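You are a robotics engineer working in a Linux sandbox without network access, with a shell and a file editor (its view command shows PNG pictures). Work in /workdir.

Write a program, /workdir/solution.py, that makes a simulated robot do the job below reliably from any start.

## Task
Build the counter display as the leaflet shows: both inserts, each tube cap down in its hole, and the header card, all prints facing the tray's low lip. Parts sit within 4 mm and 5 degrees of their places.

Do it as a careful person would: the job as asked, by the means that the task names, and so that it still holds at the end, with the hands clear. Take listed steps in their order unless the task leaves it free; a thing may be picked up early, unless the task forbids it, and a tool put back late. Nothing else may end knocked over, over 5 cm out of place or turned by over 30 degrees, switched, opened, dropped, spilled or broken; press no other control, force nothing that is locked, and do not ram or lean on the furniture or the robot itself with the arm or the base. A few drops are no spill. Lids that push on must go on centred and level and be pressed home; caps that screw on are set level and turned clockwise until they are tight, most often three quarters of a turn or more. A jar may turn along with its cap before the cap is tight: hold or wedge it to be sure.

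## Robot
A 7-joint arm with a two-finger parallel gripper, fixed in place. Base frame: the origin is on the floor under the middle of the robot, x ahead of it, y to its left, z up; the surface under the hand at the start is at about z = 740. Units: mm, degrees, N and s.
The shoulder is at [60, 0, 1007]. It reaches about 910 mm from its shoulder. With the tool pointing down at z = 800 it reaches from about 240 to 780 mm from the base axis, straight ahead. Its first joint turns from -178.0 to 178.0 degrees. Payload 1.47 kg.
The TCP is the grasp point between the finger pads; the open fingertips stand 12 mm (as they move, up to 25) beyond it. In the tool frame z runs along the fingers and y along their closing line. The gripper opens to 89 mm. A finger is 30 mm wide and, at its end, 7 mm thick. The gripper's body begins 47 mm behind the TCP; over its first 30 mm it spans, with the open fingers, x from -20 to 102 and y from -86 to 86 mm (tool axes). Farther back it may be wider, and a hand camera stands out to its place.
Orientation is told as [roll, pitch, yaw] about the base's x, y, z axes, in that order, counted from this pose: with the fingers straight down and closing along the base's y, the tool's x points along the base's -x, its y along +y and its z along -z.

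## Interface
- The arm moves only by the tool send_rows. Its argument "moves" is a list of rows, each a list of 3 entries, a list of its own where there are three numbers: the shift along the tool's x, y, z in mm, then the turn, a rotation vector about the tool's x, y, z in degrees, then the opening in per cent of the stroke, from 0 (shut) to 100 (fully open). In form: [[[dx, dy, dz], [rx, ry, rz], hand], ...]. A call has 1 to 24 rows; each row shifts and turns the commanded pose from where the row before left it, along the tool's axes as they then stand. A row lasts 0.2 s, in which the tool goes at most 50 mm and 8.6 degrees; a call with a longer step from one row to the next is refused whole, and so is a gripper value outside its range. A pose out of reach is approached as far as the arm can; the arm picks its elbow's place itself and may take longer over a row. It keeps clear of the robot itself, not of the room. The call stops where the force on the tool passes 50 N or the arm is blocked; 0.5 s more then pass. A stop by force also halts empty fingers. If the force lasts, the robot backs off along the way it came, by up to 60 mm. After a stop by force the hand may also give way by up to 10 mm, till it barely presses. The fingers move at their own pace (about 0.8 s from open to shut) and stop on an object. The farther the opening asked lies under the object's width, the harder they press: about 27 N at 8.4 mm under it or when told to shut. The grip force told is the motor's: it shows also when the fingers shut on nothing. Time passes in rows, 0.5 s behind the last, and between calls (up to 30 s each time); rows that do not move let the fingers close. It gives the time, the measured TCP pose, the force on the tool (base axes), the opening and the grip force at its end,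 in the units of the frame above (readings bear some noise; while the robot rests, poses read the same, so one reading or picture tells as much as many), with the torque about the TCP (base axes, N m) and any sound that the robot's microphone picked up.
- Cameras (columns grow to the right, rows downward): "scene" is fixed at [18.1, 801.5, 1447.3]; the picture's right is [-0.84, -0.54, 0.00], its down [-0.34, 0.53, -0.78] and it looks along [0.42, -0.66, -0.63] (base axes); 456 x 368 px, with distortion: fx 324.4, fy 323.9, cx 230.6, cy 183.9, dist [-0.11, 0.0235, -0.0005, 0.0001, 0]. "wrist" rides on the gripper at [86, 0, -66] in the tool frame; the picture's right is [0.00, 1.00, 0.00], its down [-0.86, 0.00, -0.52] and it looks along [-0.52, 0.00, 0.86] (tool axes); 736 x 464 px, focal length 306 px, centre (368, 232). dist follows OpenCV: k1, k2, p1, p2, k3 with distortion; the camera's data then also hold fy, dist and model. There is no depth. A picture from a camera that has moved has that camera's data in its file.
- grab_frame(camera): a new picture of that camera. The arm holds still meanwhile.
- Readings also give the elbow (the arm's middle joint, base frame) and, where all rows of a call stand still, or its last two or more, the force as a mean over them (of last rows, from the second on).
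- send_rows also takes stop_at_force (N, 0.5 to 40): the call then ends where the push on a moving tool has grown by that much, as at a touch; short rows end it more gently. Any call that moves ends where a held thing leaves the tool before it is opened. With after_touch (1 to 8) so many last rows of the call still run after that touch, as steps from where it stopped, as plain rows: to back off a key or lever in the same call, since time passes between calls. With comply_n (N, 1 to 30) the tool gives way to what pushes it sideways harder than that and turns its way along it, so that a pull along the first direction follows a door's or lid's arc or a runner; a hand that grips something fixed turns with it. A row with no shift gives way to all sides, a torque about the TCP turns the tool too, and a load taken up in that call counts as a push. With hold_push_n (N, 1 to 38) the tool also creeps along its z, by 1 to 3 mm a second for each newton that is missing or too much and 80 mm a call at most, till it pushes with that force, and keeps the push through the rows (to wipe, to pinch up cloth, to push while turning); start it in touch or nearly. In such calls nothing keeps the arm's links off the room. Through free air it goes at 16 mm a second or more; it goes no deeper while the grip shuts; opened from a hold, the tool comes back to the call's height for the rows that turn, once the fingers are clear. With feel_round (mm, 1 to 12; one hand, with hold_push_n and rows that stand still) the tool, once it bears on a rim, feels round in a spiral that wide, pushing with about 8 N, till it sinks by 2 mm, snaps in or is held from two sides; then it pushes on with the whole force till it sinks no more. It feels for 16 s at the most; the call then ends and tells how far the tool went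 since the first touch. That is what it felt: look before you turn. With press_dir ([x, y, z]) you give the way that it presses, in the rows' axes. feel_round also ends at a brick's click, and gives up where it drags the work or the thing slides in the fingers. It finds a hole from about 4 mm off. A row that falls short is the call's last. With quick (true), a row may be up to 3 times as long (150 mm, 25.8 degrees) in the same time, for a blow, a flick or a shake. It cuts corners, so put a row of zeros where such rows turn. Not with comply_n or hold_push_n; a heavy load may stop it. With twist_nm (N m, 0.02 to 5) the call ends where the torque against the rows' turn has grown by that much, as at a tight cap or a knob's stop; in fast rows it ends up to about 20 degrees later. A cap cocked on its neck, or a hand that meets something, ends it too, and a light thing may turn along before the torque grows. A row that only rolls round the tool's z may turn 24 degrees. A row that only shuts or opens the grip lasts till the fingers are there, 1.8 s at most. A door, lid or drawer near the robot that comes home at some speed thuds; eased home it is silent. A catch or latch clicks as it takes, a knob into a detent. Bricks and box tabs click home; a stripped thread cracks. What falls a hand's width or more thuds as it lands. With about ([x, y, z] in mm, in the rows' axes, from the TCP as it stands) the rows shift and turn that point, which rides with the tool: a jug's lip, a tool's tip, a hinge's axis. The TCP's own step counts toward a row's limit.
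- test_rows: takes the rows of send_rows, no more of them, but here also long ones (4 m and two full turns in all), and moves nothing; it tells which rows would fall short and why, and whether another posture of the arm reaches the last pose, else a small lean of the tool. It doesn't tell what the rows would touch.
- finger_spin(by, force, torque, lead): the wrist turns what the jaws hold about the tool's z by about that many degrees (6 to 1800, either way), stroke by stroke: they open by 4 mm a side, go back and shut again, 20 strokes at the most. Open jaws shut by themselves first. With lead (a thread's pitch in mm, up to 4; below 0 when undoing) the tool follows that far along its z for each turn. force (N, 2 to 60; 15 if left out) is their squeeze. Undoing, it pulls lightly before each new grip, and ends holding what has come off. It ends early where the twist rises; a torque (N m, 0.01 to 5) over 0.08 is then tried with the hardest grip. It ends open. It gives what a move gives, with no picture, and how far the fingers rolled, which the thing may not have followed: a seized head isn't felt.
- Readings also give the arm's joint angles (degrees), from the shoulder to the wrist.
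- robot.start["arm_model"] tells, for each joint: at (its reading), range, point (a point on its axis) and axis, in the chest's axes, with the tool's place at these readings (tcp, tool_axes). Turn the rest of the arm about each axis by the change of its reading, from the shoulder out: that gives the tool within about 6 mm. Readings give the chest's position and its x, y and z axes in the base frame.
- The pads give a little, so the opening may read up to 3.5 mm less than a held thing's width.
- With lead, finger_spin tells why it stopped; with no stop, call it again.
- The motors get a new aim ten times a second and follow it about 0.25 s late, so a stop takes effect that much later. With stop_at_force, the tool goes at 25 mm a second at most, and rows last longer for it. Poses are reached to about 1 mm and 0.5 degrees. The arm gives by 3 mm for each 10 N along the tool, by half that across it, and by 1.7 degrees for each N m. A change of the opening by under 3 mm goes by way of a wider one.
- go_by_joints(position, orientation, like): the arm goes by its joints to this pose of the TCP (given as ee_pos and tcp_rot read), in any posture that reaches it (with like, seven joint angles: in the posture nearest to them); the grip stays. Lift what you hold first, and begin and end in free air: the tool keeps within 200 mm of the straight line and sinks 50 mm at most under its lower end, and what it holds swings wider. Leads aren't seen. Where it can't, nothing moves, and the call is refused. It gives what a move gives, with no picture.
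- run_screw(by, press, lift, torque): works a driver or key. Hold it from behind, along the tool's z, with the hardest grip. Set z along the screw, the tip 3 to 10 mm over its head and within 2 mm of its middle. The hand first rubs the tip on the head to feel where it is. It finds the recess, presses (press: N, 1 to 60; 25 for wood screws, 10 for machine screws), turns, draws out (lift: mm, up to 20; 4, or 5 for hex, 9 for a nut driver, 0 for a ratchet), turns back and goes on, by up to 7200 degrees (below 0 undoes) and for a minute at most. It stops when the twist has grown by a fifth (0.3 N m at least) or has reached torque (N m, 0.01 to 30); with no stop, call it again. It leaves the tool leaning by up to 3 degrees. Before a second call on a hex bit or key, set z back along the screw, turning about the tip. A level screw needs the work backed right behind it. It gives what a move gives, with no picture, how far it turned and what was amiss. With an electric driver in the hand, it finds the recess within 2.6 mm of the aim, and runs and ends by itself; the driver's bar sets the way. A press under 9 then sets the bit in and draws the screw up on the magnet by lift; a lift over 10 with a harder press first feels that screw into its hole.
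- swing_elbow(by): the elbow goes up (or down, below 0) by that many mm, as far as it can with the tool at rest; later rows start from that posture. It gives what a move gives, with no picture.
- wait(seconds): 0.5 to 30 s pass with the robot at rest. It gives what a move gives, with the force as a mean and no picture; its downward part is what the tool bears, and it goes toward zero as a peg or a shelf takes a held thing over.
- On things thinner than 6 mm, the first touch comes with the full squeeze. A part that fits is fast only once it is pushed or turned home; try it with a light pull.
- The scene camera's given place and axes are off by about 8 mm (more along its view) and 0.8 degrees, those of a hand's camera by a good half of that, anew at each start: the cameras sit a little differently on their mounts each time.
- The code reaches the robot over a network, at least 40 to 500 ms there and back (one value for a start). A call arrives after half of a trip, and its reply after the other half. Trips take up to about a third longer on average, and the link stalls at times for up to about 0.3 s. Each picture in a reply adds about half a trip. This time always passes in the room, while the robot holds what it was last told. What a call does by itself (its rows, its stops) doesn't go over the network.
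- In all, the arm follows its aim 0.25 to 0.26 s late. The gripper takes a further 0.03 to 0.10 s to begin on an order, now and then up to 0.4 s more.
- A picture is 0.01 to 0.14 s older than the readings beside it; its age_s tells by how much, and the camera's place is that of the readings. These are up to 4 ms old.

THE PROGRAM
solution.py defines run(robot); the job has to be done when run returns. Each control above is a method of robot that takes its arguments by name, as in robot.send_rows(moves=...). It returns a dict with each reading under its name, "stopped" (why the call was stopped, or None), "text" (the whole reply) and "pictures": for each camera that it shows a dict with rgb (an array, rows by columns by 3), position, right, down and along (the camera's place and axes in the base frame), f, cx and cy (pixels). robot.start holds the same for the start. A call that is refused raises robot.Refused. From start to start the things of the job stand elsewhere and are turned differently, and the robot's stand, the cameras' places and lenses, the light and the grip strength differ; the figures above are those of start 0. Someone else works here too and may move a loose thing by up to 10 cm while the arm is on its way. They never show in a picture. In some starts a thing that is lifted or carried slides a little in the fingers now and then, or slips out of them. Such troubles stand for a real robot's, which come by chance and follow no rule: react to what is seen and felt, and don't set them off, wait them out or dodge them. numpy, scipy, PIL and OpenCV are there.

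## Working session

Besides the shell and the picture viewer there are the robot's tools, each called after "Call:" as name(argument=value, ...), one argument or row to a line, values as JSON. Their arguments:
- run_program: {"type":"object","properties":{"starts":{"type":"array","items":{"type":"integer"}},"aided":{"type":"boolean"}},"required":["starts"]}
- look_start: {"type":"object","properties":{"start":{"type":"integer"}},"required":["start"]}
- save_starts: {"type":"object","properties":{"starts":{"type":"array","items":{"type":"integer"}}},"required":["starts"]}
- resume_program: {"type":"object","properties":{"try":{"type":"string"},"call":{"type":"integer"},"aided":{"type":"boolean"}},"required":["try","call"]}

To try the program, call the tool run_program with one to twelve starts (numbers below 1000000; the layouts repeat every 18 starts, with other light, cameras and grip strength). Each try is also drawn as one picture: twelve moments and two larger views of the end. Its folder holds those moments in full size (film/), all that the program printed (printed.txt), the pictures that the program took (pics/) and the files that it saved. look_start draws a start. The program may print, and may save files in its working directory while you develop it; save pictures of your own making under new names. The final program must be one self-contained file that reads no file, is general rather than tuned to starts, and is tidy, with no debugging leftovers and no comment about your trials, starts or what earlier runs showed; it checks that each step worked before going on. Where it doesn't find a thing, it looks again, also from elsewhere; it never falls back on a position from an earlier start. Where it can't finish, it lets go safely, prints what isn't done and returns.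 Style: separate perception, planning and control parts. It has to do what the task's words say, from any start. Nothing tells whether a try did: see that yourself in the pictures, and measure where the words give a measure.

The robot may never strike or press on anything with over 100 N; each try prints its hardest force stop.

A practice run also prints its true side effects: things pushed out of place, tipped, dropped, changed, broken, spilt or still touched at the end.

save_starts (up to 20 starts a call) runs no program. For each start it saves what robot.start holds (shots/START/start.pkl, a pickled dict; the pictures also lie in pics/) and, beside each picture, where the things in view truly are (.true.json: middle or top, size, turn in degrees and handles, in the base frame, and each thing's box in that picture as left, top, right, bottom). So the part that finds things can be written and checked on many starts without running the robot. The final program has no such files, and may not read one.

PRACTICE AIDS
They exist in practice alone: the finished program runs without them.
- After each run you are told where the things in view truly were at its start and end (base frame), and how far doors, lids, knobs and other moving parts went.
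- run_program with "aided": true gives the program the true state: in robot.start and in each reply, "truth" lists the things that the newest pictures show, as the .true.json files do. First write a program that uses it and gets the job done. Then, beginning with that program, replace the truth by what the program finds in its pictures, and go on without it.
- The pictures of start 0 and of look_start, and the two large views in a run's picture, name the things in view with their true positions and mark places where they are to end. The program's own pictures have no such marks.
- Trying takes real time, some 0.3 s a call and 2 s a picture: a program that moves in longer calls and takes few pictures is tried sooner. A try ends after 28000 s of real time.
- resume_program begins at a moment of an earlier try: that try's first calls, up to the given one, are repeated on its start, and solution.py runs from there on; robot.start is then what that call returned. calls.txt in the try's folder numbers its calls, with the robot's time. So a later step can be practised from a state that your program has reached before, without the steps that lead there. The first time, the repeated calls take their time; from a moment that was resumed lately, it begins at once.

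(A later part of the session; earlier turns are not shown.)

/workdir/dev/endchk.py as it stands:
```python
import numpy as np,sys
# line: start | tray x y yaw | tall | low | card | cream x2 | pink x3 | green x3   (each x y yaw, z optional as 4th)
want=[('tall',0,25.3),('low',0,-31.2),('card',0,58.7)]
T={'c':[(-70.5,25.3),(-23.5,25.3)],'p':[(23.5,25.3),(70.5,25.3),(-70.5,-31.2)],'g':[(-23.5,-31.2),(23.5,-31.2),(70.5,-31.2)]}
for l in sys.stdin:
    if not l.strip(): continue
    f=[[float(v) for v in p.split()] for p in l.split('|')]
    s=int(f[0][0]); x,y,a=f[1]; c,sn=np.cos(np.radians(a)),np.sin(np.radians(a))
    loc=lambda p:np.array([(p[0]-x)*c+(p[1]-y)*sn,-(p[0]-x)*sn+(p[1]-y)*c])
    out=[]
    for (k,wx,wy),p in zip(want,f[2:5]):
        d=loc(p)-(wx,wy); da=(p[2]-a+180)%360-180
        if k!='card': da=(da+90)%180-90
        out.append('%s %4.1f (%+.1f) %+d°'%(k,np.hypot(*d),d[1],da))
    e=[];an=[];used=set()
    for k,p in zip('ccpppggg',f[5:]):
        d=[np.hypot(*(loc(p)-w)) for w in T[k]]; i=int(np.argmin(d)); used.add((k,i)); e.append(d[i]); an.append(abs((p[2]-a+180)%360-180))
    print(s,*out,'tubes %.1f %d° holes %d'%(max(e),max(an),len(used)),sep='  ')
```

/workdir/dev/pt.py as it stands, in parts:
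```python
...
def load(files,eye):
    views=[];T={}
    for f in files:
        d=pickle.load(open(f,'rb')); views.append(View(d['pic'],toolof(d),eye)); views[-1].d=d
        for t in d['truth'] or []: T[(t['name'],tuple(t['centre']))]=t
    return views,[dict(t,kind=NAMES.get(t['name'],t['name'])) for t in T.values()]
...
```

Call:
run_program(
  starts=[200,201,202,203,204,205,206,207,208,209,210,211],
  aided=false,
)

```text
start 200: the program ran to its end; ended at 891 s after 578 calls; force stops 0; side effects: none; picture: runs/047_start200/film.png
truly, at the start (base frame, mm): display tray middle [635.0, 79.0, 759.0], turned 100.0 degrees; tall display insert middle [730.0, 349.0, 767.0], turned 101.0 degrees; low display insert middle [606.0, 310.0, 756.0], turned -74.0 degrees; header card middle [594.0, -248.0, 848.0], turned -99.0 degrees; body cream travel tube middle [543.0, 479.0, 748.0], turned -89.0 degrees; body cream travel tube middle [434.0, -193.0, 748.0], turned -97.0 degrees; foot balm travel tube middle [437.0, 269.0, 748.0], turned -92.0 degrees; foot balm travel tube middle [440.0, -358.0, 748.0], turned -120.0 degrees; foot balm travel tube middle [441.0, -76.0, 748.0], turned -103.0 degrees; hand cream travel tube middle [464.0, 331.0, 748.0], turned -91.0 degrees; hand cream travel tube middle [482.0, -265.0, 748.0], turned -97.0 degrees; hand cream travel tube middle [458.0, 150.0, 748.0], turned -60.0 degrees
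truly, at the end (base frame, mm): display tray middle [635.0, 79.0, 759.0], turned 100.0 degrees; tall display insert middle [609.0, 75.0, 771.0], turned -80.0 degrees; low display insert middle [666.0, 85.0, 760.0], turned -80.0 degrees; header card middle [579.0, 70.0, 844.0], turned 100.0 degrees; body cream travel tube middle [621.0, 5.0, 830.0], turned 100.0 degrees; body cream travel tube middle [613.0, 51.0, 830.0], turned 100.0 degrees; foot balm travel tube middle [604.0, 99.0, 830.0], turned 100.0 degrees; foot balm travel tube middle [677.0, 15.0, 808.0], turned 100.0 degrees; foot balm travel tube middle [597.0, 144.0, 830.0], turned 100.0 degrees; hand cream travel tube middle [662.0, 108.0, 808.0], turned 100.0 degrees; hand cream travel tube middle [670.0, 62.0, 808.0], turned 100.0 degrees; hand cream travel tube middle [654.0, 155.0, 808.0], turned 100.0 degrees

start 201: the program ran to its end; ended at 839 s after 575 calls; force stops 0; side effects: none; picture: runs/047_start201/film.png
truly, at the start (base frame, mm): display tray middle [622.0, 218.0, 759.0], turned -79.0 degrees; tall display insert middle [711.0, 469.0, 767.0], turned -69.0 degrees; low display insert middle [572.0, 551.0, 756.0], turned 73.0 degrees; header card middle [753.0, -16.0, 848.0], turned -101.0 degrees; body cream travel tube middle [446.0, 608.0, 748.0], turned -98.0 degrees; body cream travel tube middle [496.0, -30.0, 748.0], turned -84.0 degrees; foot balm travel tube middle [430.0, 430.0, 748.0], turned -105.0 degrees; foot balm travel tube middle [472.0, -212.0, 748.0], turned -100.0 degrees; foot balm travel tube middle [500.0, 49.0, 748.0], turned -103.0 degrees; hand cream travel tube middle [429.0, 507.0, 748.0], turned -76.0 degrees; hand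 cream travel tube middle [443.0, -111.0, 748.0], turned -72.0 degrees; hand cream travel tube middle [434.0, 312.0, 748.0], turned -61.0 degrees; slotted block middle [756.0, -16.0, 757.0], turned -101.0 degrees
truly, at the end (base frame, mm): display tray middle [623.0, 218.0, 759.0], turned -79.0 degrees; tall display insert middle [649.0, 223.0, 771.0], turned 101.0 degrees; low display insert middle [593.0, 213.0, 760.0], turned -78.0 degrees; header card middle [681.0, 230.0, 844.0], turned -79.0 degrees; body cream travel tube middle [634.0, 293.0, 830.0], turned -79.0 degrees; body cream travel tube middle [644.0, 247.0, 830.0], turned -79.0 degrees; foot balm travel tube middle [654.0, 200.0, 830.0], turned -79.0 degrees; foot balm travel tube middle [578.0, 283.0, 808.0], turned -78.0 degrees; foot balm travel tube middle [663.0, 155.0, 830.0], turned -79.0 degrees; hand cream travel tube middle [588.0, 236.0, 808.0], turned -78.0 degrees; hand cream travel tube middle [598.0, 189.0, 808.0], turned -78.0 degrees; hand cream travel tube middle [607.0, 145.0, 808.0], turned -78.0 degrees; display leaflet middle [937.0, 300.0, 873.0], turned -95.0 degrees; slotted block middle [756.0, -16.0, 757.0], turned -101.0 degrees

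start 202: the program ran to its end; ended at 897 s after 585 calls; force stops 0; side effects: none; picture: runs/047_start202/film.png
truly, at the start (base frame, mm): display tray middle [552.0, 208.0, 759.0], turned 101.0 degrees; tall display insert middle [565.0, 435.0, 767.0], turned -92.0 degrees; low display insert middle [485.0, 445.0, 756.0], turned -91.0 degrees; header card middle [614.0, -45.0, 848.0], turned -85.0 degrees; body cream travel tube middle [353.0, 565.0, 748.0], turned -103.0 degrees; body cream travel tube middle [484.0, -3.0, 748.0], turned -77.0 degrees; foot balm travel tube middle [378.0, 375.0, 748.0], turned -94.0 degrees; foot balm travel tube middle [431.0, -253.0, 748.0], turned -79.0 degrees; foot balm travel tube middle [334.0, 58.0, 748.0], turned -100.0 degrees; hand cream travel tube middle [362.0, 470.0, 748.0], turned -94.0 degrees; hand cream travel tube middle [444.0, -94.0, 748.0], turned -115.0 degrees; hand cream travel tube middle [349.0, 228.0, 748.0], turned -74.0 degrees; slotted block middle [617.0, -45.0, 757.0], turned -85.0 degrees
truly, at the end (base frame, mm): display tray middle [552.0, 208.0, 759.0], turned 101.0 degrees; tall display insert middle [526.0, 204.0, 771.0], turned -79.0 degrees; low display insert middle [581.0, 213.0, 760.0], turned -79.0 degrees; header card middle [492.0, 196.0, 844.0], turned 101.0 degrees; body cream travel tube middle [530.0, 182.0, 830.0], turned 101.0 degrees; body cream travel tube middle [539.0, 136.0, 830.0], turned 101.0 degrees; foot balm travel tube middle [513.0, 274.0, 830.0], turned 101.0 degrees; foot balm travel tube middle [595.0, 144.0, 808.0], turned 101.0 degrees; foot balm travel tube middle [521.0, 228.0, 830.0], turned 101.0 degrees; hand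 cream travel tube middle [568.0, 284.0, 808.0], turned 101.0 degrees; hand cream travel tube middle [577.0, 237.0, 808.0], turned 100.0 degrees; hand cream travel tube middle [585.0, 191.0, 808.0], turned 101.0 degrees; display leaflet middle [789.0, 350.0, 873.0], turned -84.0 degrees

start 203: the program ran to its end; ended at 997 s after 594 calls; force stops 0; side effects: none; picture: runs/047_start203/film.png
truly, at the start (base frame, mm): display tray middle [498.0, 141.0, 759.0], turned -28.0 degrees; tall display insert middle [578.0, 474.0, 767.0], turned -84.0 degrees; low display insert middle [476.0, 383.0, 756.0], turned -96.0 degrees; header card middle [494.0, -116.0, 848.0], turned -90.0 degrees; body cream travel tube middle [369.0, 535.0, 748.0], turned -96.0 degrees; body cream travel tube middle [366.0, -88.0, 748.0], turned -85.0 degrees; foot balm travel tube middle [363.0, 383.0, 748.0], turned -87.0 degrees; foot balm travel tube middle [427.0, -285.0, 748.0], turned -108.0 degrees; foot balm travel tube middle [361.0, -9.0, 748.0], turned -95.0 degrees; hand cream travel tube middle [345.0, 464.0, 748.0], turned -104.0 degrees; hand cream travel tube middle [352.0, -198.0, 748.0], turned -92.0 degrees; hand cream travel tube middle [338.0, 295.0, 748.0], turned -110.0 degrees
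truly, at the end (base frame, mm): display tray middle [500.0, 142.0, 759.0], turned -27.0 degrees; tall display insert middle [511.0, 165.0, 771.0], turned -27.0 degrees; low display insert middle [486.0, 116.0, 760.0], turned 153.0 degrees; header card middle [529.0, 196.0, 844.0], turned -27.0 degrees; body cream travel tube middle [490.0, 175.0, 830.0], turned -27.0 degrees; body cream travel tube middle [449.0, 196.0, 830.0], turned -27.0 degrees; foot balm travel tube middle [574.0, 132.0, 830.0], turned -28.0 degrees; foot balm travel tube middle [422.0, 148.0, 808.0], turned -27.0 degrees; foot balm travel tube middle [533.0, 154.0, 830.0], turned -27.0 degrees; hand cream travel tube middle [548.0, 83.0, 808.0], turned -27.0 degrees; hand cream travel tube middle [507.0, 104.0, 808.0], turned -27.0 degrees; hand cream travel tube middle [465.0, 126.0, 808.0], turned -28.0 degrees; display leaflet middle [773.0, 399.0, 873.0], turned -86.0 degrees

start 204: the program ran to its end; ended at 992 s after 621 calls; force stops 0; side effects: none; picture: runs/047_start204/film.png
truly, at the start (base frame, mm): display tray middle [559.0, 149.0, 759.0], turned -112.0 degrees; tall display insert middle [601.0, 387.0, 767.0], turned 115.0 degrees; low display insert middle [464.0, 401.0, 756.0], turned -105.0 degrees; header card middle [464.0, -135.0, 848.0], turned -90.0 degrees; body cream travel tube middle [432.0, 573.0, 748.0], turned -88.0 degrees; body cream travel tube middle [346.0, -87.0, 748.0], turned -99.0 degrees; foot balm travel tube middle [318.0, 378.0, 748.0], turned -97.0 degrees; foot balm travel tube middle [348.0, -266.0, 748.0], turned -90.0 degrees; foot balm travel tube middle [326.0, 96.0, 748.0], turned -121.0 degrees; hand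 cream travel tube middle [322.0, 469.0, 748.0], turned -77.0 degrees; hand cream travel tube middle [359.0, -182.0, 748.0], turned -92.0 degrees; hand cream travel tube middle [317.0, 218.0, 748.0], turned -105.0 degrees
truly, at the end (base frame, mm): display tray middle [561.0, 149.0, 759.0], turned -112.0 degrees; tall display insert middle [585.0, 139.0, 771.0], turned 68.0 degrees; low display insert middle [531.0, 162.0, 760.0], turned -112.0 degrees; header card middle [612.0, 127.0, 844.0], turned -112.0 degrees; body cream travel tube middle [612.0, 204.0, 830.0], turned -112.0 degrees; body cream travel tube middle [594.0, 162.0, 830.0], turned -112.0 degrees; foot balm travel tube middle [576.0, 118.0, 830.0], turned -112.0 degrees; foot balm travel tube middle [558.0, 228.0, 808.0], turned -112.0 degrees; foot balm travel tube middle [559.0, 74.0, 830.0], turned -112.0 degrees; hand cream travel tube middle [540.0, 183.0, 808.0], turned -112.0 degrees; hand cream travel tube middle [521.0, 140.0, 808.0], turned -113.0 degrees; hand cream travel tube middle [504.0, 97.0, 808.0], turned -112.0 degrees; display leaflet middle [805.0, 280.0, 873.0], turned -89.0 degrees; slotted block middle [466.0, -135.0, 757.0], turned -90.0 degrees

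start 205: the program ran to its end; ended at 973 s after 604 calls; force stops 0; side effects: none; picture: runs/047_start205/film.png
truly, at the start (base frame, mm): display tray middle [526.0, 82.0, 759.0], turned 164.0 degrees; tall display insert middle [601.0, 305.0, 767.0], turned -88.0 degrees; low display insert middle [554.0, 538.0, 756.0], turned 98.0 degrees; header card middle [716.0, -153.0, 848.0], turned -91.0 degrees; body cream travel tube middle [405.0, 515.0, 748.0], turned -86.0 degrees; body cream travel tube middle [434.0, -144.0, 748.0], turned -82.0 degrees; foot balm travel tube middle [424.0, 338.0, 748.0], turned -84.0 degrees; foot balm travel tube middle [431.0, -293.0, 748.0], turned -89.0 degrees; foot balm travel tube middle [404.0, -64.0, 748.0], turned -96.0 degrees; hand cream travel tube middle [412.0, 424.0, 748.0], turned -87.0 degrees; hand cream travel tube middle [414.0, -231.0, 748.0], turned -92.0 degrees; hand cream travel tube middle [444.0, 235.0, 748.0], turned -90.0 degrees
truly, at the end (base frame, mm): display tray middle [528.0, 81.0, 759.0], turned 164.0 degrees; tall display insert middle [521.0, 56.0, 771.0], turned 163.0 degrees; low display insert middle [538.0, 108.0, 760.0], turned 164.0 degrees; header card middle [510.0, 22.0, 844.0], turned 164.0 degrees; body cream travel tube middle [588.0, 35.0, 830.0], turned 164.0 degrees; body cream travel tube middle [543.0, 49.0, 830.0], turned 164.0 degrees; foot balm travel tube middle [498.0, 61.0, 830.0], turned 164.0 degrees; foot balm travel tube middle [606.0, 88.0, 808.0], turned 163.0 degrees; foot balm travel tube middle [453.0, 76.0, 830.0], turned 164.0 degrees; hand cream travel tube middle [515.0, 116.0, 808.0], turned 164.0 degrees; hand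 cream travel tube middle [561.0, 102.0, 808.0], turned 164.0 degrees; hand cream travel tube middle [469.0, 128.0, 808.0], turned 163.0 degrees; slotted block middle [720.0, -153.0, 757.0], turned -91.0 degrees

start 206: the program ran to its end; ended at 1121 s after 625 calls; force stops 0; side effects: none; picture: runs/047_start206/film.png
truly, at the start (base frame, mm): display tray middle [660.0, 84.0, 759.0], turned 88.0 degrees; tall display insert middle [740.0, 408.0, 767.0], turned 88.0 degrees; low display insert middle [650.0, 321.0, 756.0], turned 99.0 degrees; header card middle [717.0, -153.0, 848.0], turned -83.0 degrees; body cream travel tube middle [571.0, 477.0, 748.0], turned -106.0 degrees; body cream travel tube middle [554.0, -135.0, 748.0], turned -97.0 degrees; foot balm travel tube middle [506.0, 339.0, 748.0], turned -94.0 degrees; foot balm travel tube middle [504.0, -318.0, 748.0], turned -116.0 degrees; foot balm travel tube middle [516.0, 63.0, 748.0], turned -91.0 degrees; hand cream travel tube middle [509.0, 400.0, 748.0], turned -92.0 degrees; hand cream travel tube middle [592.0, -217.0, 748.0], turned -60.0 degrees; hand cream travel tube middle [508.0, 213.0, 748.0], turned -118.0 degrees
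truly, at the end (base frame, mm): display tray middle [660.0, 84.0, 759.0], turned 88.0 degrees; tall display insert middle [634.0, 84.0, 771.0], turned 88.0 degrees; low display insert middle [690.0, 83.0, 760.0], turned 88.0 degrees; header card middle [602.0, 86.0, 844.0], turned 88.0 degrees; body cream travel tube middle [634.0, 61.0, 830.0], turned 88.0 degrees; body cream travel tube middle [631.0, 14.0, 830.0], turned 88.0 degrees; foot balm travel tube middle [635.0, 155.0, 830.0], turned 88.0 degrees; foot balm travel tube middle [688.0, 13.0, 808.0], turned 88.0 degrees; foot balm travel tube middle [635.0, 109.0, 830.0], turned 88.0 degrees; hand cream travel tube middle [693.0, 154.0, 808.0], turned 88.0 degrees; hand cream travel tube middle [689.0, 61.0, 808.0], turned 88.0 degrees; hand cream travel tube middle [691.0, 108.0, 808.0], turned 88.0 degrees; slotted block middle [720.0, -153.0, 757.0], turned -83.0 degrees

start 207: the program ran to its end; ended at 1092 s after 674 calls; force stops 0; side effects: none; picture: runs/047_start207/film.png
truly, at the start (base frame, mm): display tray middle [516.0, 209.0, 759.0], turned 21.0 degrees; tall display insert middle [664.0, 458.0, 767.0], turned -99.0 degrees; low display insert middle [563.0, 567.0, 756.0], turned -83.0 degrees; header card middle [617.0, -57.0, 848.0], turned -101.0 degrees; body cream travel tube middle [400.0, 599.0, 748.0], turned -97.0 degrees; body cream travel tube middle [424.0, -33.0, 748.0], turned -78.0 degrees; foot balm travel tube middle [400.0, 425.0, 748.0], turned -91.0 degrees; foot balm travel tube middle [461.0, -209.0, 748.0], turned -100.0 degrees; foot balm travel tube middle [447.0, 65.0, 748.0], turned -85.0 degrees; hand cream travel tube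 middle [448.0, 523.0, 748.0], turned -98.0 degrees; hand cream travel tube middle [472.0, -130.0, 748.0], turned -89.0 degrees; hand cream travel tube middle [430.0, 348.0, 748.0], turned -92.0 degrees
truly, at the end (base frame, mm): display tray middle [516.0, 213.0, 759.0], turned 21.0 degrees; tall display insert middle [507.0, 238.0, 771.0], turned 21.0 degrees; low display insert middle [527.0, 185.0, 760.0], turned -159.0 degrees; header card middle [493.0, 271.0, 844.0], turned 21.0 degrees; body cream travel tube middle [485.0, 230.0, 830.0], turned 21.0 degrees; body cream travel tube middle [441.0, 212.0, 830.0], turned 21.0 degrees; foot balm travel tube middle [572.0, 263.0, 830.0], turned 21.0 degrees; foot balm travel tube middle [462.0, 159.0, 808.0], turned 21.0 degrees; foot balm travel tube middle [528.0, 246.0, 830.0], turned 21.0 degrees; hand cream travel tube middle [593.0, 211.0, 808.0], turned 21.0 degrees; hand cream travel tube middle [549.0, 194.0, 808.0], turned 21.0 degrees; hand cream travel tube middle [505.0, 176.0, 808.0], turned 21.0 degrees; display leaflet middle [854.0, 358.0, 873.0], turned -89.0 degrees

start 208: the program ran to its end; ended at 1471 s after 948 calls; force stops 0; side effects: none; picture: runs/047_start208/film.png
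truly, at the start (base frame, mm): display tray middle [614.0, 148.0, 759.0], turned 176.0 degrees; tall display insert middle [745.0, 378.0, 767.0], turned 93.0 degrees; low display insert middle [635.0, 501.0, 756.0], turned -92.0 degrees; header card middle [730.0, -160.0, 848.0], turned -103.0 degrees; body cream travel tube middle [491.0, 563.0, 748.0], turned -91.0 degrees; body cream travel tube middle [479.0, -91.0, 748.0], turned -100.0 degrees; foot balm travel tube middle [494.0, 372.0, 748.0], turned -96.0 degrees; foot balm travel tube middle [613.0, -287.0, 748.0], turned -59.0 degrees; foot balm travel tube middle [628.0, 1.0, 748.0], turned -89.0 degrees; hand cream travel tube middle [503.0, 478.0, 748.0], turned -103.0 degrees; hand cream travel tube middle [565.0, -201.0, 748.0], turned -91.0 degrees; hand cream travel tube middle [533.0, 304.0, 748.0], turned -97.0 degrees
truly, at the end (base frame, mm): display tray middle [614.0, 147.0, 759.0], turned 176.0 degrees; tall display insert middle [612.0, 121.0, 771.0], turned 176.0 degrees; low display insert middle [617.0, 179.0, 760.0], turned -4.0 degrees; header card middle [608.0, 89.0, 844.0], turned 176.0 degrees; body cream travel tube middle [682.0, 116.0, 830.0], turned 176.0 degrees; body cream travel tube middle [636.0, 120.0, 830.0], turned 176.0 degrees; foot balm travel tube middle [590.0, 124.0, 830.0], turned 176.0 degrees; foot balm travel tube middle [688.0, 174.0, 808.0], turned 176.0 degrees; foot balm travel tube middle [543.0, 127.0, 830.0], turned 176.0 degrees; hand cream travel tube middle [595.0, 181.0, 808.0], turned 176.0 degrees; hand cream travel tube middle [641.0, 178.0, 808.0], turned 176.0 degrees; hand cream travel tube middle [547.0, 185.0, 808.0], turned 176.0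 degrees; display leaflet middle [957.0, 205.0, 873.0], turned -80.0 degrees; slotted block middle [744.0, -163.0, 757.0], turned -103.0 degrees

start 209: the program ran to its end; ended at 1363 s after 720 calls; force stops 0; side effects: none; picture: runs/047_start209/film.png
truly, at the start (base frame, mm): display tray middle [699.0, 79.0, 759.0], turned 91.0 degrees; tall display insert middle [679.0, 330.0, 767.0], turned -84.0 degrees; low display insert middle [588.0, 328.0, 756.0], turned -94.0 degrees; header card middle [631.0, -195.0, 848.0], turned -97.0 degrees; body cream travel tube middle [562.0, 483.0, 748.0], turned -96.0 degrees; body cream travel tube middle [512.0, -186.0, 748.0], turned -87.0 degrees; foot balm travel tube middle [471.0, 281.0, 748.0], turned -81.0 degrees; foot balm travel tube middle [553.0, -349.0, 748.0], turned -64.0 degrees; foot balm travel tube middle [510.0, -112.0, 748.0], turned -78.0 degrees; hand cream travel tube middle [474.0, 385.0, 748.0], turned -111.0 degrees; hand cream travel tube middle [482.0, -260.0, 748.0], turned -105.0 degrees; hand cream travel tube middle [544.0, 108.0, 748.0], turned -83.0 degrees
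truly, at the end (base frame, mm): display tray middle [698.0, 78.0, 759.0], turned 91.0 degrees; tall display insert middle [673.0, 78.0, 771.0], turned -89.0 degrees; low display insert middle [728.0, 79.0, 760.0], turned -89.0 degrees; header card middle [636.0, 77.0, 844.0], turned 91.0 degrees; body cream travel tube middle [674.0, 55.0, 830.0], turned 90.0 degrees; body cream travel tube middle [673.0, 6.0, 830.0], turned 91.0 degrees; foot balm travel tube middle [672.0, 148.0, 830.0], turned 91.0 degrees; foot balm travel tube middle [729.0, 9.0, 808.0], turned 91.0 degrees; foot balm travel tube middle [673.0, 101.0, 830.0], turned 91.0 degrees; hand cream travel tube middle [727.0, 150.0, 808.0], turned 91.0 degrees; hand cream travel tube middle [728.0, 102.0, 808.0], turned 91.0 degrees; hand cream travel tube middle [729.0, 57.0, 808.0], turned 91.0 degrees; display leaflet middle [915.0, 251.0, 873.0], turned -85.0 degrees

start 210: the program ran to its end; ended at 975 s after 529 calls; force stops 0; side effects: none; picture: runs/047_start210/film.png
truly, at the start (base frame, mm): display tray middle [603.0, 43.0, 759.0], turned -163.0 degrees; tall display insert middle [668.0, 349.0, 767.0], turned -90.0 degrees; low display insert middle [573.0, 337.0, 756.0], turned -86.0 degrees; header card middle [733.0, -268.0, 848.0], turned -77.0 degrees; body cream travel tube middle [429.0, 410.0, 748.0], turned -95.0 degrees; body cream travel tube middle [476.0, -183.0, 748.0], turned -73.0 degrees; foot balm travel tube middle [429.0, 291.0, 748.0], turned -88.0 degrees; foot balm travel tube middle [566.0, -398.0, 748.0], turned -102.0 degrees; foot balm travel tube middle [444.0, -82.0, 748.0], turned -89.0 degrees; hand cream travel tube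 middle [459.0, 350.0, 748.0], turned -92.0 degrees; hand cream travel tube middle [576.0, -313.0, 748.0], turned -112.0 degrees; hand cream travel tube middle [519.0, 183.0, 748.0], turned -91.0 degrees
truly, at the end (base frame, mm): display tray middle [604.0, 42.0, 759.0], turned -163.0 degrees; tall display insert middle [612.0, 17.0, 771.0], turned -163.0 degrees; low display insert middle [594.0, 71.0, 760.0], turned -163.0 degrees; header card middle [620.0, -18.0, 844.0], turned -163.0 degrees; body cream travel tube middle [680.0, 37.0, 830.0], turned -163.0 degrees; body cream travel tube middle [634.0, 24.0, 830.0], turned -163.0 degrees; foot balm travel tube middle [589.0, 10.0, 830.0], turned -163.0 degrees; foot balm travel tube middle [662.0, 92.0, 808.0], turned -163.0 degrees; foot balm travel tube middle [545.0, -3.0, 830.0], turned -163.0 degrees; hand cream travel tube middle [572.0, 64.0, 808.0], turned -163.0 degrees; hand cream travel tube middle [618.0, 78.0, 808.0], turned -163.0 degrees; hand cream travel tube middle [527.0, 51.0, 808.0], turned -163.0 degrees; display leaflet middle [849.0, 133.0, 873.0], turned -88.0 degrees; slotted block middle [743.0, -266.0, 757.0], turned -77.0 degrees

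start 211: the program ran to its end; ended at 1506 s after 843 calls; force stops 0; side effects: none; picture: runs/047_start211/film.png
truly, at the start (base frame, mm): display tray middle [624.0, 129.0, 759.0], turned 3.0 degrees; tall display insert middle [742.0, 459.0, 767.0], turned -89.0 degrees; low display insert middle [635.0, 450.0, 756.0], turned -94.0 degrees; header card middle [697.0, -146.0, 848.0], turned -129.0 degrees; body cream travel tube middle [514.0, 525.0, 748.0], turned -88.0 degrees; body cream travel tube middle [517.0, -86.0, 748.0], turned -102.0 degrees; foot balm travel tube middle [526.0, 372.0, 748.0], turned -91.0 degrees; foot balm travel tube middle [510.0, -282.0, 748.0], turned -66.0 degrees; foot balm travel tube middle [573.0, 17.0, 748.0], turned -83.0 degrees; hand cream travel tube middle [511.0, 450.0, 748.0], turned -83.0 degrees; hand cream travel tube middle [519.0, -180.0, 748.0], turned -96.0 degrees; hand cream travel tube middle [573.0, 242.0, 748.0], turned -80.0 degrees
truly, at the end (base frame, mm): display tray middle [625.0, 130.0, 759.0], turned 3.0 degrees; tall display insert middle [625.0, 155.0, 771.0], turned -176.0 degrees; low display insert middle [627.0, 100.0, 760.0], turned -176.0 degrees; header card middle [620.0, 191.0, 844.0], turned 3.0 degrees; body cream travel tube middle [602.0, 154.0, 830.0], turned 3.0 degrees; body cream travel tube middle [554.0, 150.0, 830.0], turned 4.0 degrees; foot balm travel tube middle [695.0, 160.0, 830.0], turned 4.0 degrees; foot balm travel tube middle [557.0, 95.0, 808.0], turned 4.0 degrees; foot balm travel tube middle [648.0, 157.0, 830.0], turned 4.0 degrees; hand cream travel tube middle [698.0, 105.0, 808.0], turned 4.0 degrees; hand cream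 travel tube middle [652.0, 101.0, 808.0], turned 4.0 degrees; hand cream travel tube middle [604.0, 99.0, 808.0], turned 3.0 degrees; display leaflet middle [916.0, 317.0, 873.0], turned -90.0 degrees
```

```bash
cd /workdir && python3 dev/endchk.py <<'E'
200|635 79 100|609 75 -80|666 85 -80|579 70 100|621 5 100|613 51 100|604 99 100|677 15 100|597 144 100|662 108 100|670 62 100|654 155 100
201|623 218 -79|649 223 101|593 213 -78|681 230 -79|634 293 -79|644 247 -79|654 200 -79|578 283 -78|663 155 -79|588 236 -78|598 189 -78|607 145 -78
202|552 208 101|526 204 -79|581 213 -79|492 196 101|530 182 101|539 136 101|513 274 101|595 144 101|521 228 101|568 284 101|577 237 100|585 191 101
203|500 142 -27|511 165 -27|486 116 153|529 196 -27|490 175 -27|449 196 -27|574 132 -28|422 148 -27|533 154 -27|548 83 -27|507 104 -27|465 126 -28
204|561 149 -112|585 139 68|531 162 -112|612 127 -112|612 204 -112|594 162 -112|576 118 -112|558 228 -112|559 74 -112|540 183 -112|521 140 -113|504 97 -112
205|528 81 164|521 56 163|538 108 164|510 22 164|588 35 164|543 49 164|498 61 164|606 88 163|453 76 164|515 116 164|561 102 164|469 128 163
206|660 84 88|634 84 88|690 83 88|602 86 88|634 61 88|631 14 88|635 155 88|688 13 88|635 109 88|693 154 88|689 61 88|691 108 88
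207|516 213 21|507 238 21|527 185 -159|493 271 21|485 230 21|441 212 21|572 263 21|462 159 21|528 246 21|593 211 21|549 194 21|505 176 21
208|614 147 176|612 121 176|617 179 -4|608 89 176|682 116 176|636 120 176|590 124 176|688 174 176|543 127 176|595 181 176|641 178 176|547 185 176
209|698 78 91|673 78 -89|728 79 -89|636 77 91|674 55 90|673 6 91|672 148 91|729 9 91|673 101 91|727 150 91|728 102 91|729 57 91
210|604 42 -163|612 17 -163|594 71 -163|620 -18 -163|680 37 -163|634 24 -163|589 10 -163|662 92 -163|545 -3 -163|572 64 -163|618 78 -163|527 51 -163
211|625 130 3|625 155 -176|627 100 -176|620 191 3|602 154 3|554 150 4|695 160 4|557 95 4|648 157 4|698 105 4|652 101 4|604 99 3
E
wc -c runs/047_*/printed.txt | head -13; md5sum solution.py runs/047_start200/solution.py; head -5 runs/047_start208/calls.txt | cut -c1-200; grep -ci thud runs/047_*/calls.txt
python3 - <<'E'
import cv2,numpy as np,glob
ims=[]
for d in sorted(glob.glob('/workdir/runs/047_*')):
    im=cv2.imread(d+'/film.png')[600:,:]; im=cv2.resize(im,None,fx=.5,fy=.5,interpolation=cv2.INTER_AREA); cv2.putText(im,d[-3:],(2,16),0,.5,(0,255,255),1); ims.append(im)
cv2.imwrite('/tmp/v.png',np.vstack([np.hstack(ims[k:k+2]) for k in range(0,12,2)]))
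E
```

```text
200  tall  1.2 (+1.0) +0°  low  0.6 (-0.4) +0°  card  2.2 (-2.0) +0°  tubes 2.4 0° holes 8
201  tall  1.2 (+1.2) +0°  low  1.1 (+0.8) +1°  card  0.9 (+0.5) +0°  tubes 2.5 1° holes 8
202  tall  1.4 (+1.0) +0°  low  1.9 (+1.8) +0°  card  2.5 (+2.5) +0°  tubes 2.6 1° holes 8
203  tall  0.7 (+0.2) +0°  low  1.8 (+1.7) +0°  card  2.9 (+2.6) +0°  tubes 2.1 1° holes 8
204  tall  0.8 (+0.7) +0°  low  1.7 (-1.5) +0°  card  3.4 (-3.2) +0°  tubes 2.5 1° holes 8
205  tall  0.7 (+0.7) -1°  low  3.3 (+2.5) +0°  card  3.2 (+3.0) +0°  tubes 3.9 1° holes 8
206  tall  1.1 (+0.7) +0°  low  1.2 (+1.2) +0°  card  0.7 (-0.7) +0°  tubes 2.2 0° holes 8
207  tall  1.4 (+1.3) +0°  low  1.1 (+1.1) +0°  card  3.8 (+3.7) +0°  tubes 1.9 0° holes 8
208  tall  0.8 (+0.8) +0°  low  1.2 (-0.9) +0°  card  2.0 (-0.4) +0°  tubes 2.6 0° holes 8
209  tall  0.5 (-0.3) +0°  low  1.3 (+1.2) +0°  card  3.3 (+3.3) +0°  tubes 2.0 1° holes 8
210  tall  1.0 (+0.9) +0°  low  1.2 (+0.5) +0°  card  4.0 (+3.4) +0°  tubes 1.8 0° holes 8
211  tall  1.4 (-0.3) +1°  low  1.2 (+1.1) +1°  card  3.1 (+2.5) +0°  tubes 2.6 1° holes 8
0 runs/047_start200/printed.txt
0 runs/047_start201/printed.txt
0 runs/047_start202/printed.txt
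0 runs/047_start203/printed.txt
0 runs/047_start204/printed.txt
0 runs/047_start205/printed.txt
0 runs/047_start206/printed.txt
0 runs/047_start207/printed.txt
0 runs/047_start208/printed.txt
0 runs/047_start209/printed.txt
0 runs/047_start210/printed.txt
0 runs/047_start211/printed.txt
0 total
042cd2753698fbf189f0af26d6231834  solution.py
042cd2753698fbf189f0af26d6231834  runs/047_start200/solution.py
1 3.5 s go_by_joints
2 4.6 s wait
3 4.8 s grab_frame
4 6.6 s go_by_joints
5 7.7 s wait
runs/047_start200/calls.txt:0
runs/047_start201/calls.txt:0
runs/047_start202/calls.txt:0
runs/047_start203/calls.txt:0
runs/047_start204/calls.txt:0
runs/047_start205/calls.txt:0
runs/047_start206/calls.txt:0
runs/047_start207/calls.txt:0
runs/047_start208/calls.txt:0
runs/047_start209/calls.txt:0
runs/047_start210/calls.txt:0
runs/047_start211/calls.txt:0
```

View /workdir/runs/047_start208/film.png

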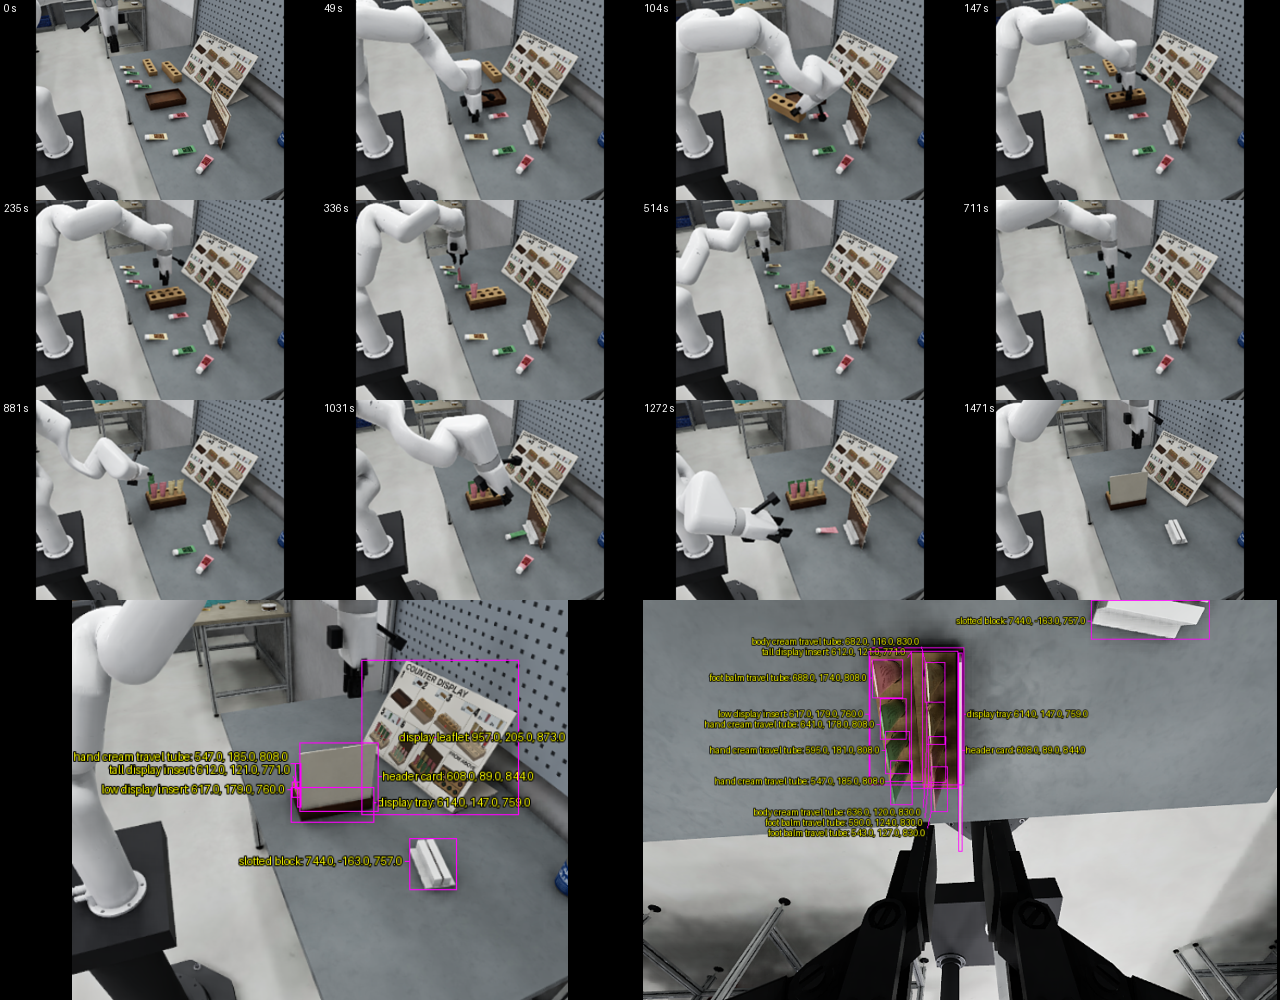

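```bash
cd /workdir && python3 - <<'E'
import pickle,glob,numpy as np
rows=[]
for d in sorted(glob.glob('runs/0[34]*_start*')):
    ps=sorted(glob.glob(d+'/p[0-9]*.pkl'))
    if not ps: continue
    T=pickle.load(open(ps[-1],'rb'))['truth']
    tr=[t for t in T if t['kind']=='tray']; cd=[t for t in T if t['kind']=='card']
    if not tr or not cd: continue
    a=np.radians(tr[0]['yaw']); R=np.array([[np.cos(a),np.sin(a)],[-np.sin(a),np.cos(a)]])
    e=R@(np.array(cd[0]['centre'][:2])-tr[0]['centre'][:2])-(0,58.7)
    if np.abs(e).max()<10: rows.append((*e,cd[0].get('tilt',0)))
r=np.array(rows); print(len(r))
for t in (0,1,2,3):
    for s in (1,-1):
        m=r[(r[:,2]==t)&(np.sign(r[:,1])==s)]
        if len(m): print('tilt',t,'side',s,'n',len(m),'across %.2f +- %.2f'%(m[:,1].mean(),m[:,1].std()),'along %.2f +- %.2f max %.1f'%(m[:,0].mean(),m[:,0].std(),np.abs(m[:,0]).max()))
n=np.hypot(r[:,0],r[:,1]); print('pct',np.percentile(n,[50,90,99,100]).round(1))
E
awk '{$1="";$2="";$3="";print}' runs/047_start211/calls.txt | sort | uniq -c | sort -rn | head -8 | cut -c1-150; ls runs/047_start211/pics | head -4; for d in runs/047_*; do echo -n "${d: -3}:$(grep -c grab_frame $d/calls.txt) "; done; echo; cat runs/047_start211/pics/$(ls runs/047_start211/pics | grep json | sed -n 5p) | head -c 700
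```

```text
92
tilt 0 side 1 n 11 across 0.36 +- 0.17 along -0.49 +- 1.17 max 1.9
tilt 0 side -1 n 22 across -0.50 +- 0.25 along 0.08 +- 1.24 max 2.1
tilt 1 side 1 n 11 across 1.79 +- 0.39 along 0.43 +- 0.87 max 1.8
tilt 1 side -1 n 9 across -1.98 +- 0.38 along -0.11 +- 1.16 max 2.1
tilt 2 side 1 n 26 across 2.75 +- 0.42 along 0.34 +- 0.79 max 1.7
tilt 2 side -1 n 13 across -2.87 +- 0.49 along -0.02 +- 0.95 max 1.9
pct [2.2 3.3 3.8 3.9]
    370    send_rows
    222    go_by_joints
    144    wait
    107    grab_frame
000_scene.json
000_scene.png
000_wrist.json
000_wrist.png
200:68 201:67 202:65 203:67 204:72 205:76 206:70 207:85 208:124 209:79 210:64 211:107 
{"position": [551.7, 87.8, 1175.1], "right": [0.1752, -0.9845, 0.0008], "down": [-0.9732, -0.1732, -0.1514], "along": [0.1492, 0.0256, -0.9885], "f": 305.7, "cx": 368.0, "cy": 232.0, "age_s": 0.121}
```

View /tmp/v.png

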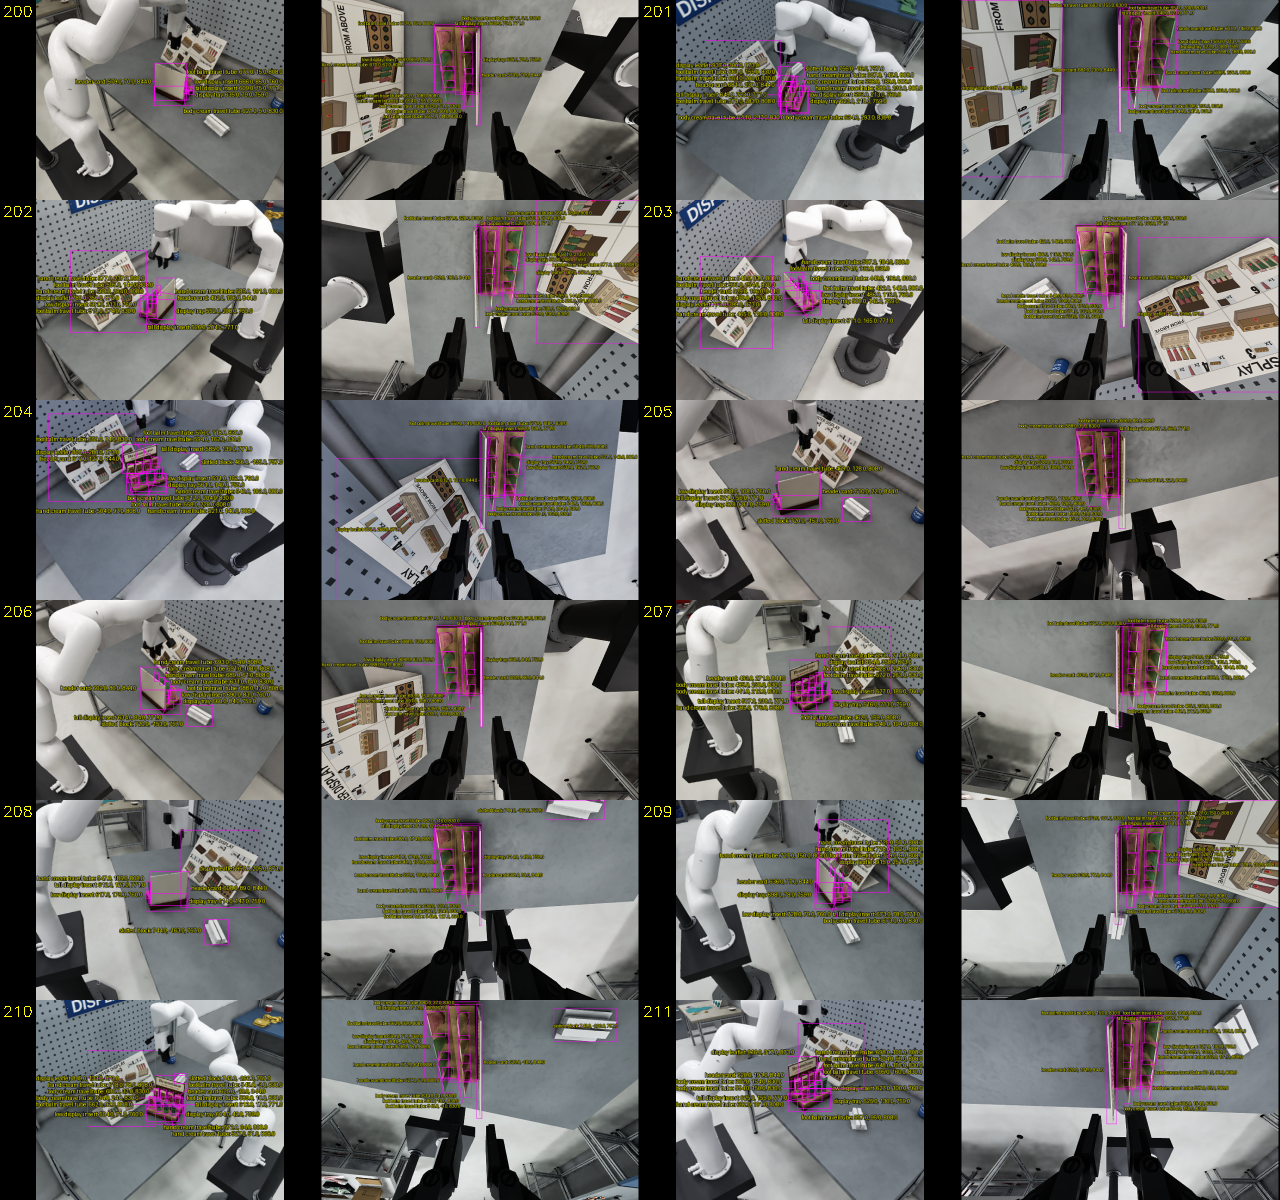

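```bash
cd /workdir && md5sum solution.py dev/final_v8.py && wc -l solution.py && ls runs | tail -14 && ls runs/047_start208 && wc -l runs/047_start2*/calls.txt && wc -c runs/047_start2*/printed.txt
```

```text
042cd2753698fbf189f0af26d6231834  solution.py
042cd2753698fbf189f0af26d6231834  dev/final_v8.py
2449 solution.py
046_start146
046_start147
047_start200
047_start201
047_start202
047_start203
047_start204
047_start205
047_start206
047_start207
047_start208
047_start209
047_start210
047_start211
calls.txt
film
film.png
pics
printed.txt
solution.py
   578 runs/047_start200/calls.txt
   575 runs/047_start201/calls.txt
   585 runs/047_start202/calls.txt
   594 runs/047_start203/calls.txt
   621 runs/047_start204/calls.txt
   604 runs/047_start205/calls.txt
   625 runs/047_start206/calls.txt
   674 runs/047_start207/calls.txt
   948 runs/047_start208/calls.txt
   720 runs/047_start209/calls.txt
   529 runs/047_start210/calls.txt
   843 runs/047_start211/calls.txt
  7896 total
0 runs/047_start200/printed.txt
0 runs/047_start201/printed.txt
0 runs/047_start202/printed.txt
0 runs/047_start203/printed.txt
0 runs/047_start204/printed.txt
0 runs/047_start205/printed.txt
0 runs/047_start206/printed.txt
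0 runs/047_start207/printed.txt
0 runs/047_start208/printed.txt
0 runs/047_start209/printed.txt
0 runs/047_start210/printed.txt
0 runs/047_start211/printed.txt
0 total
```

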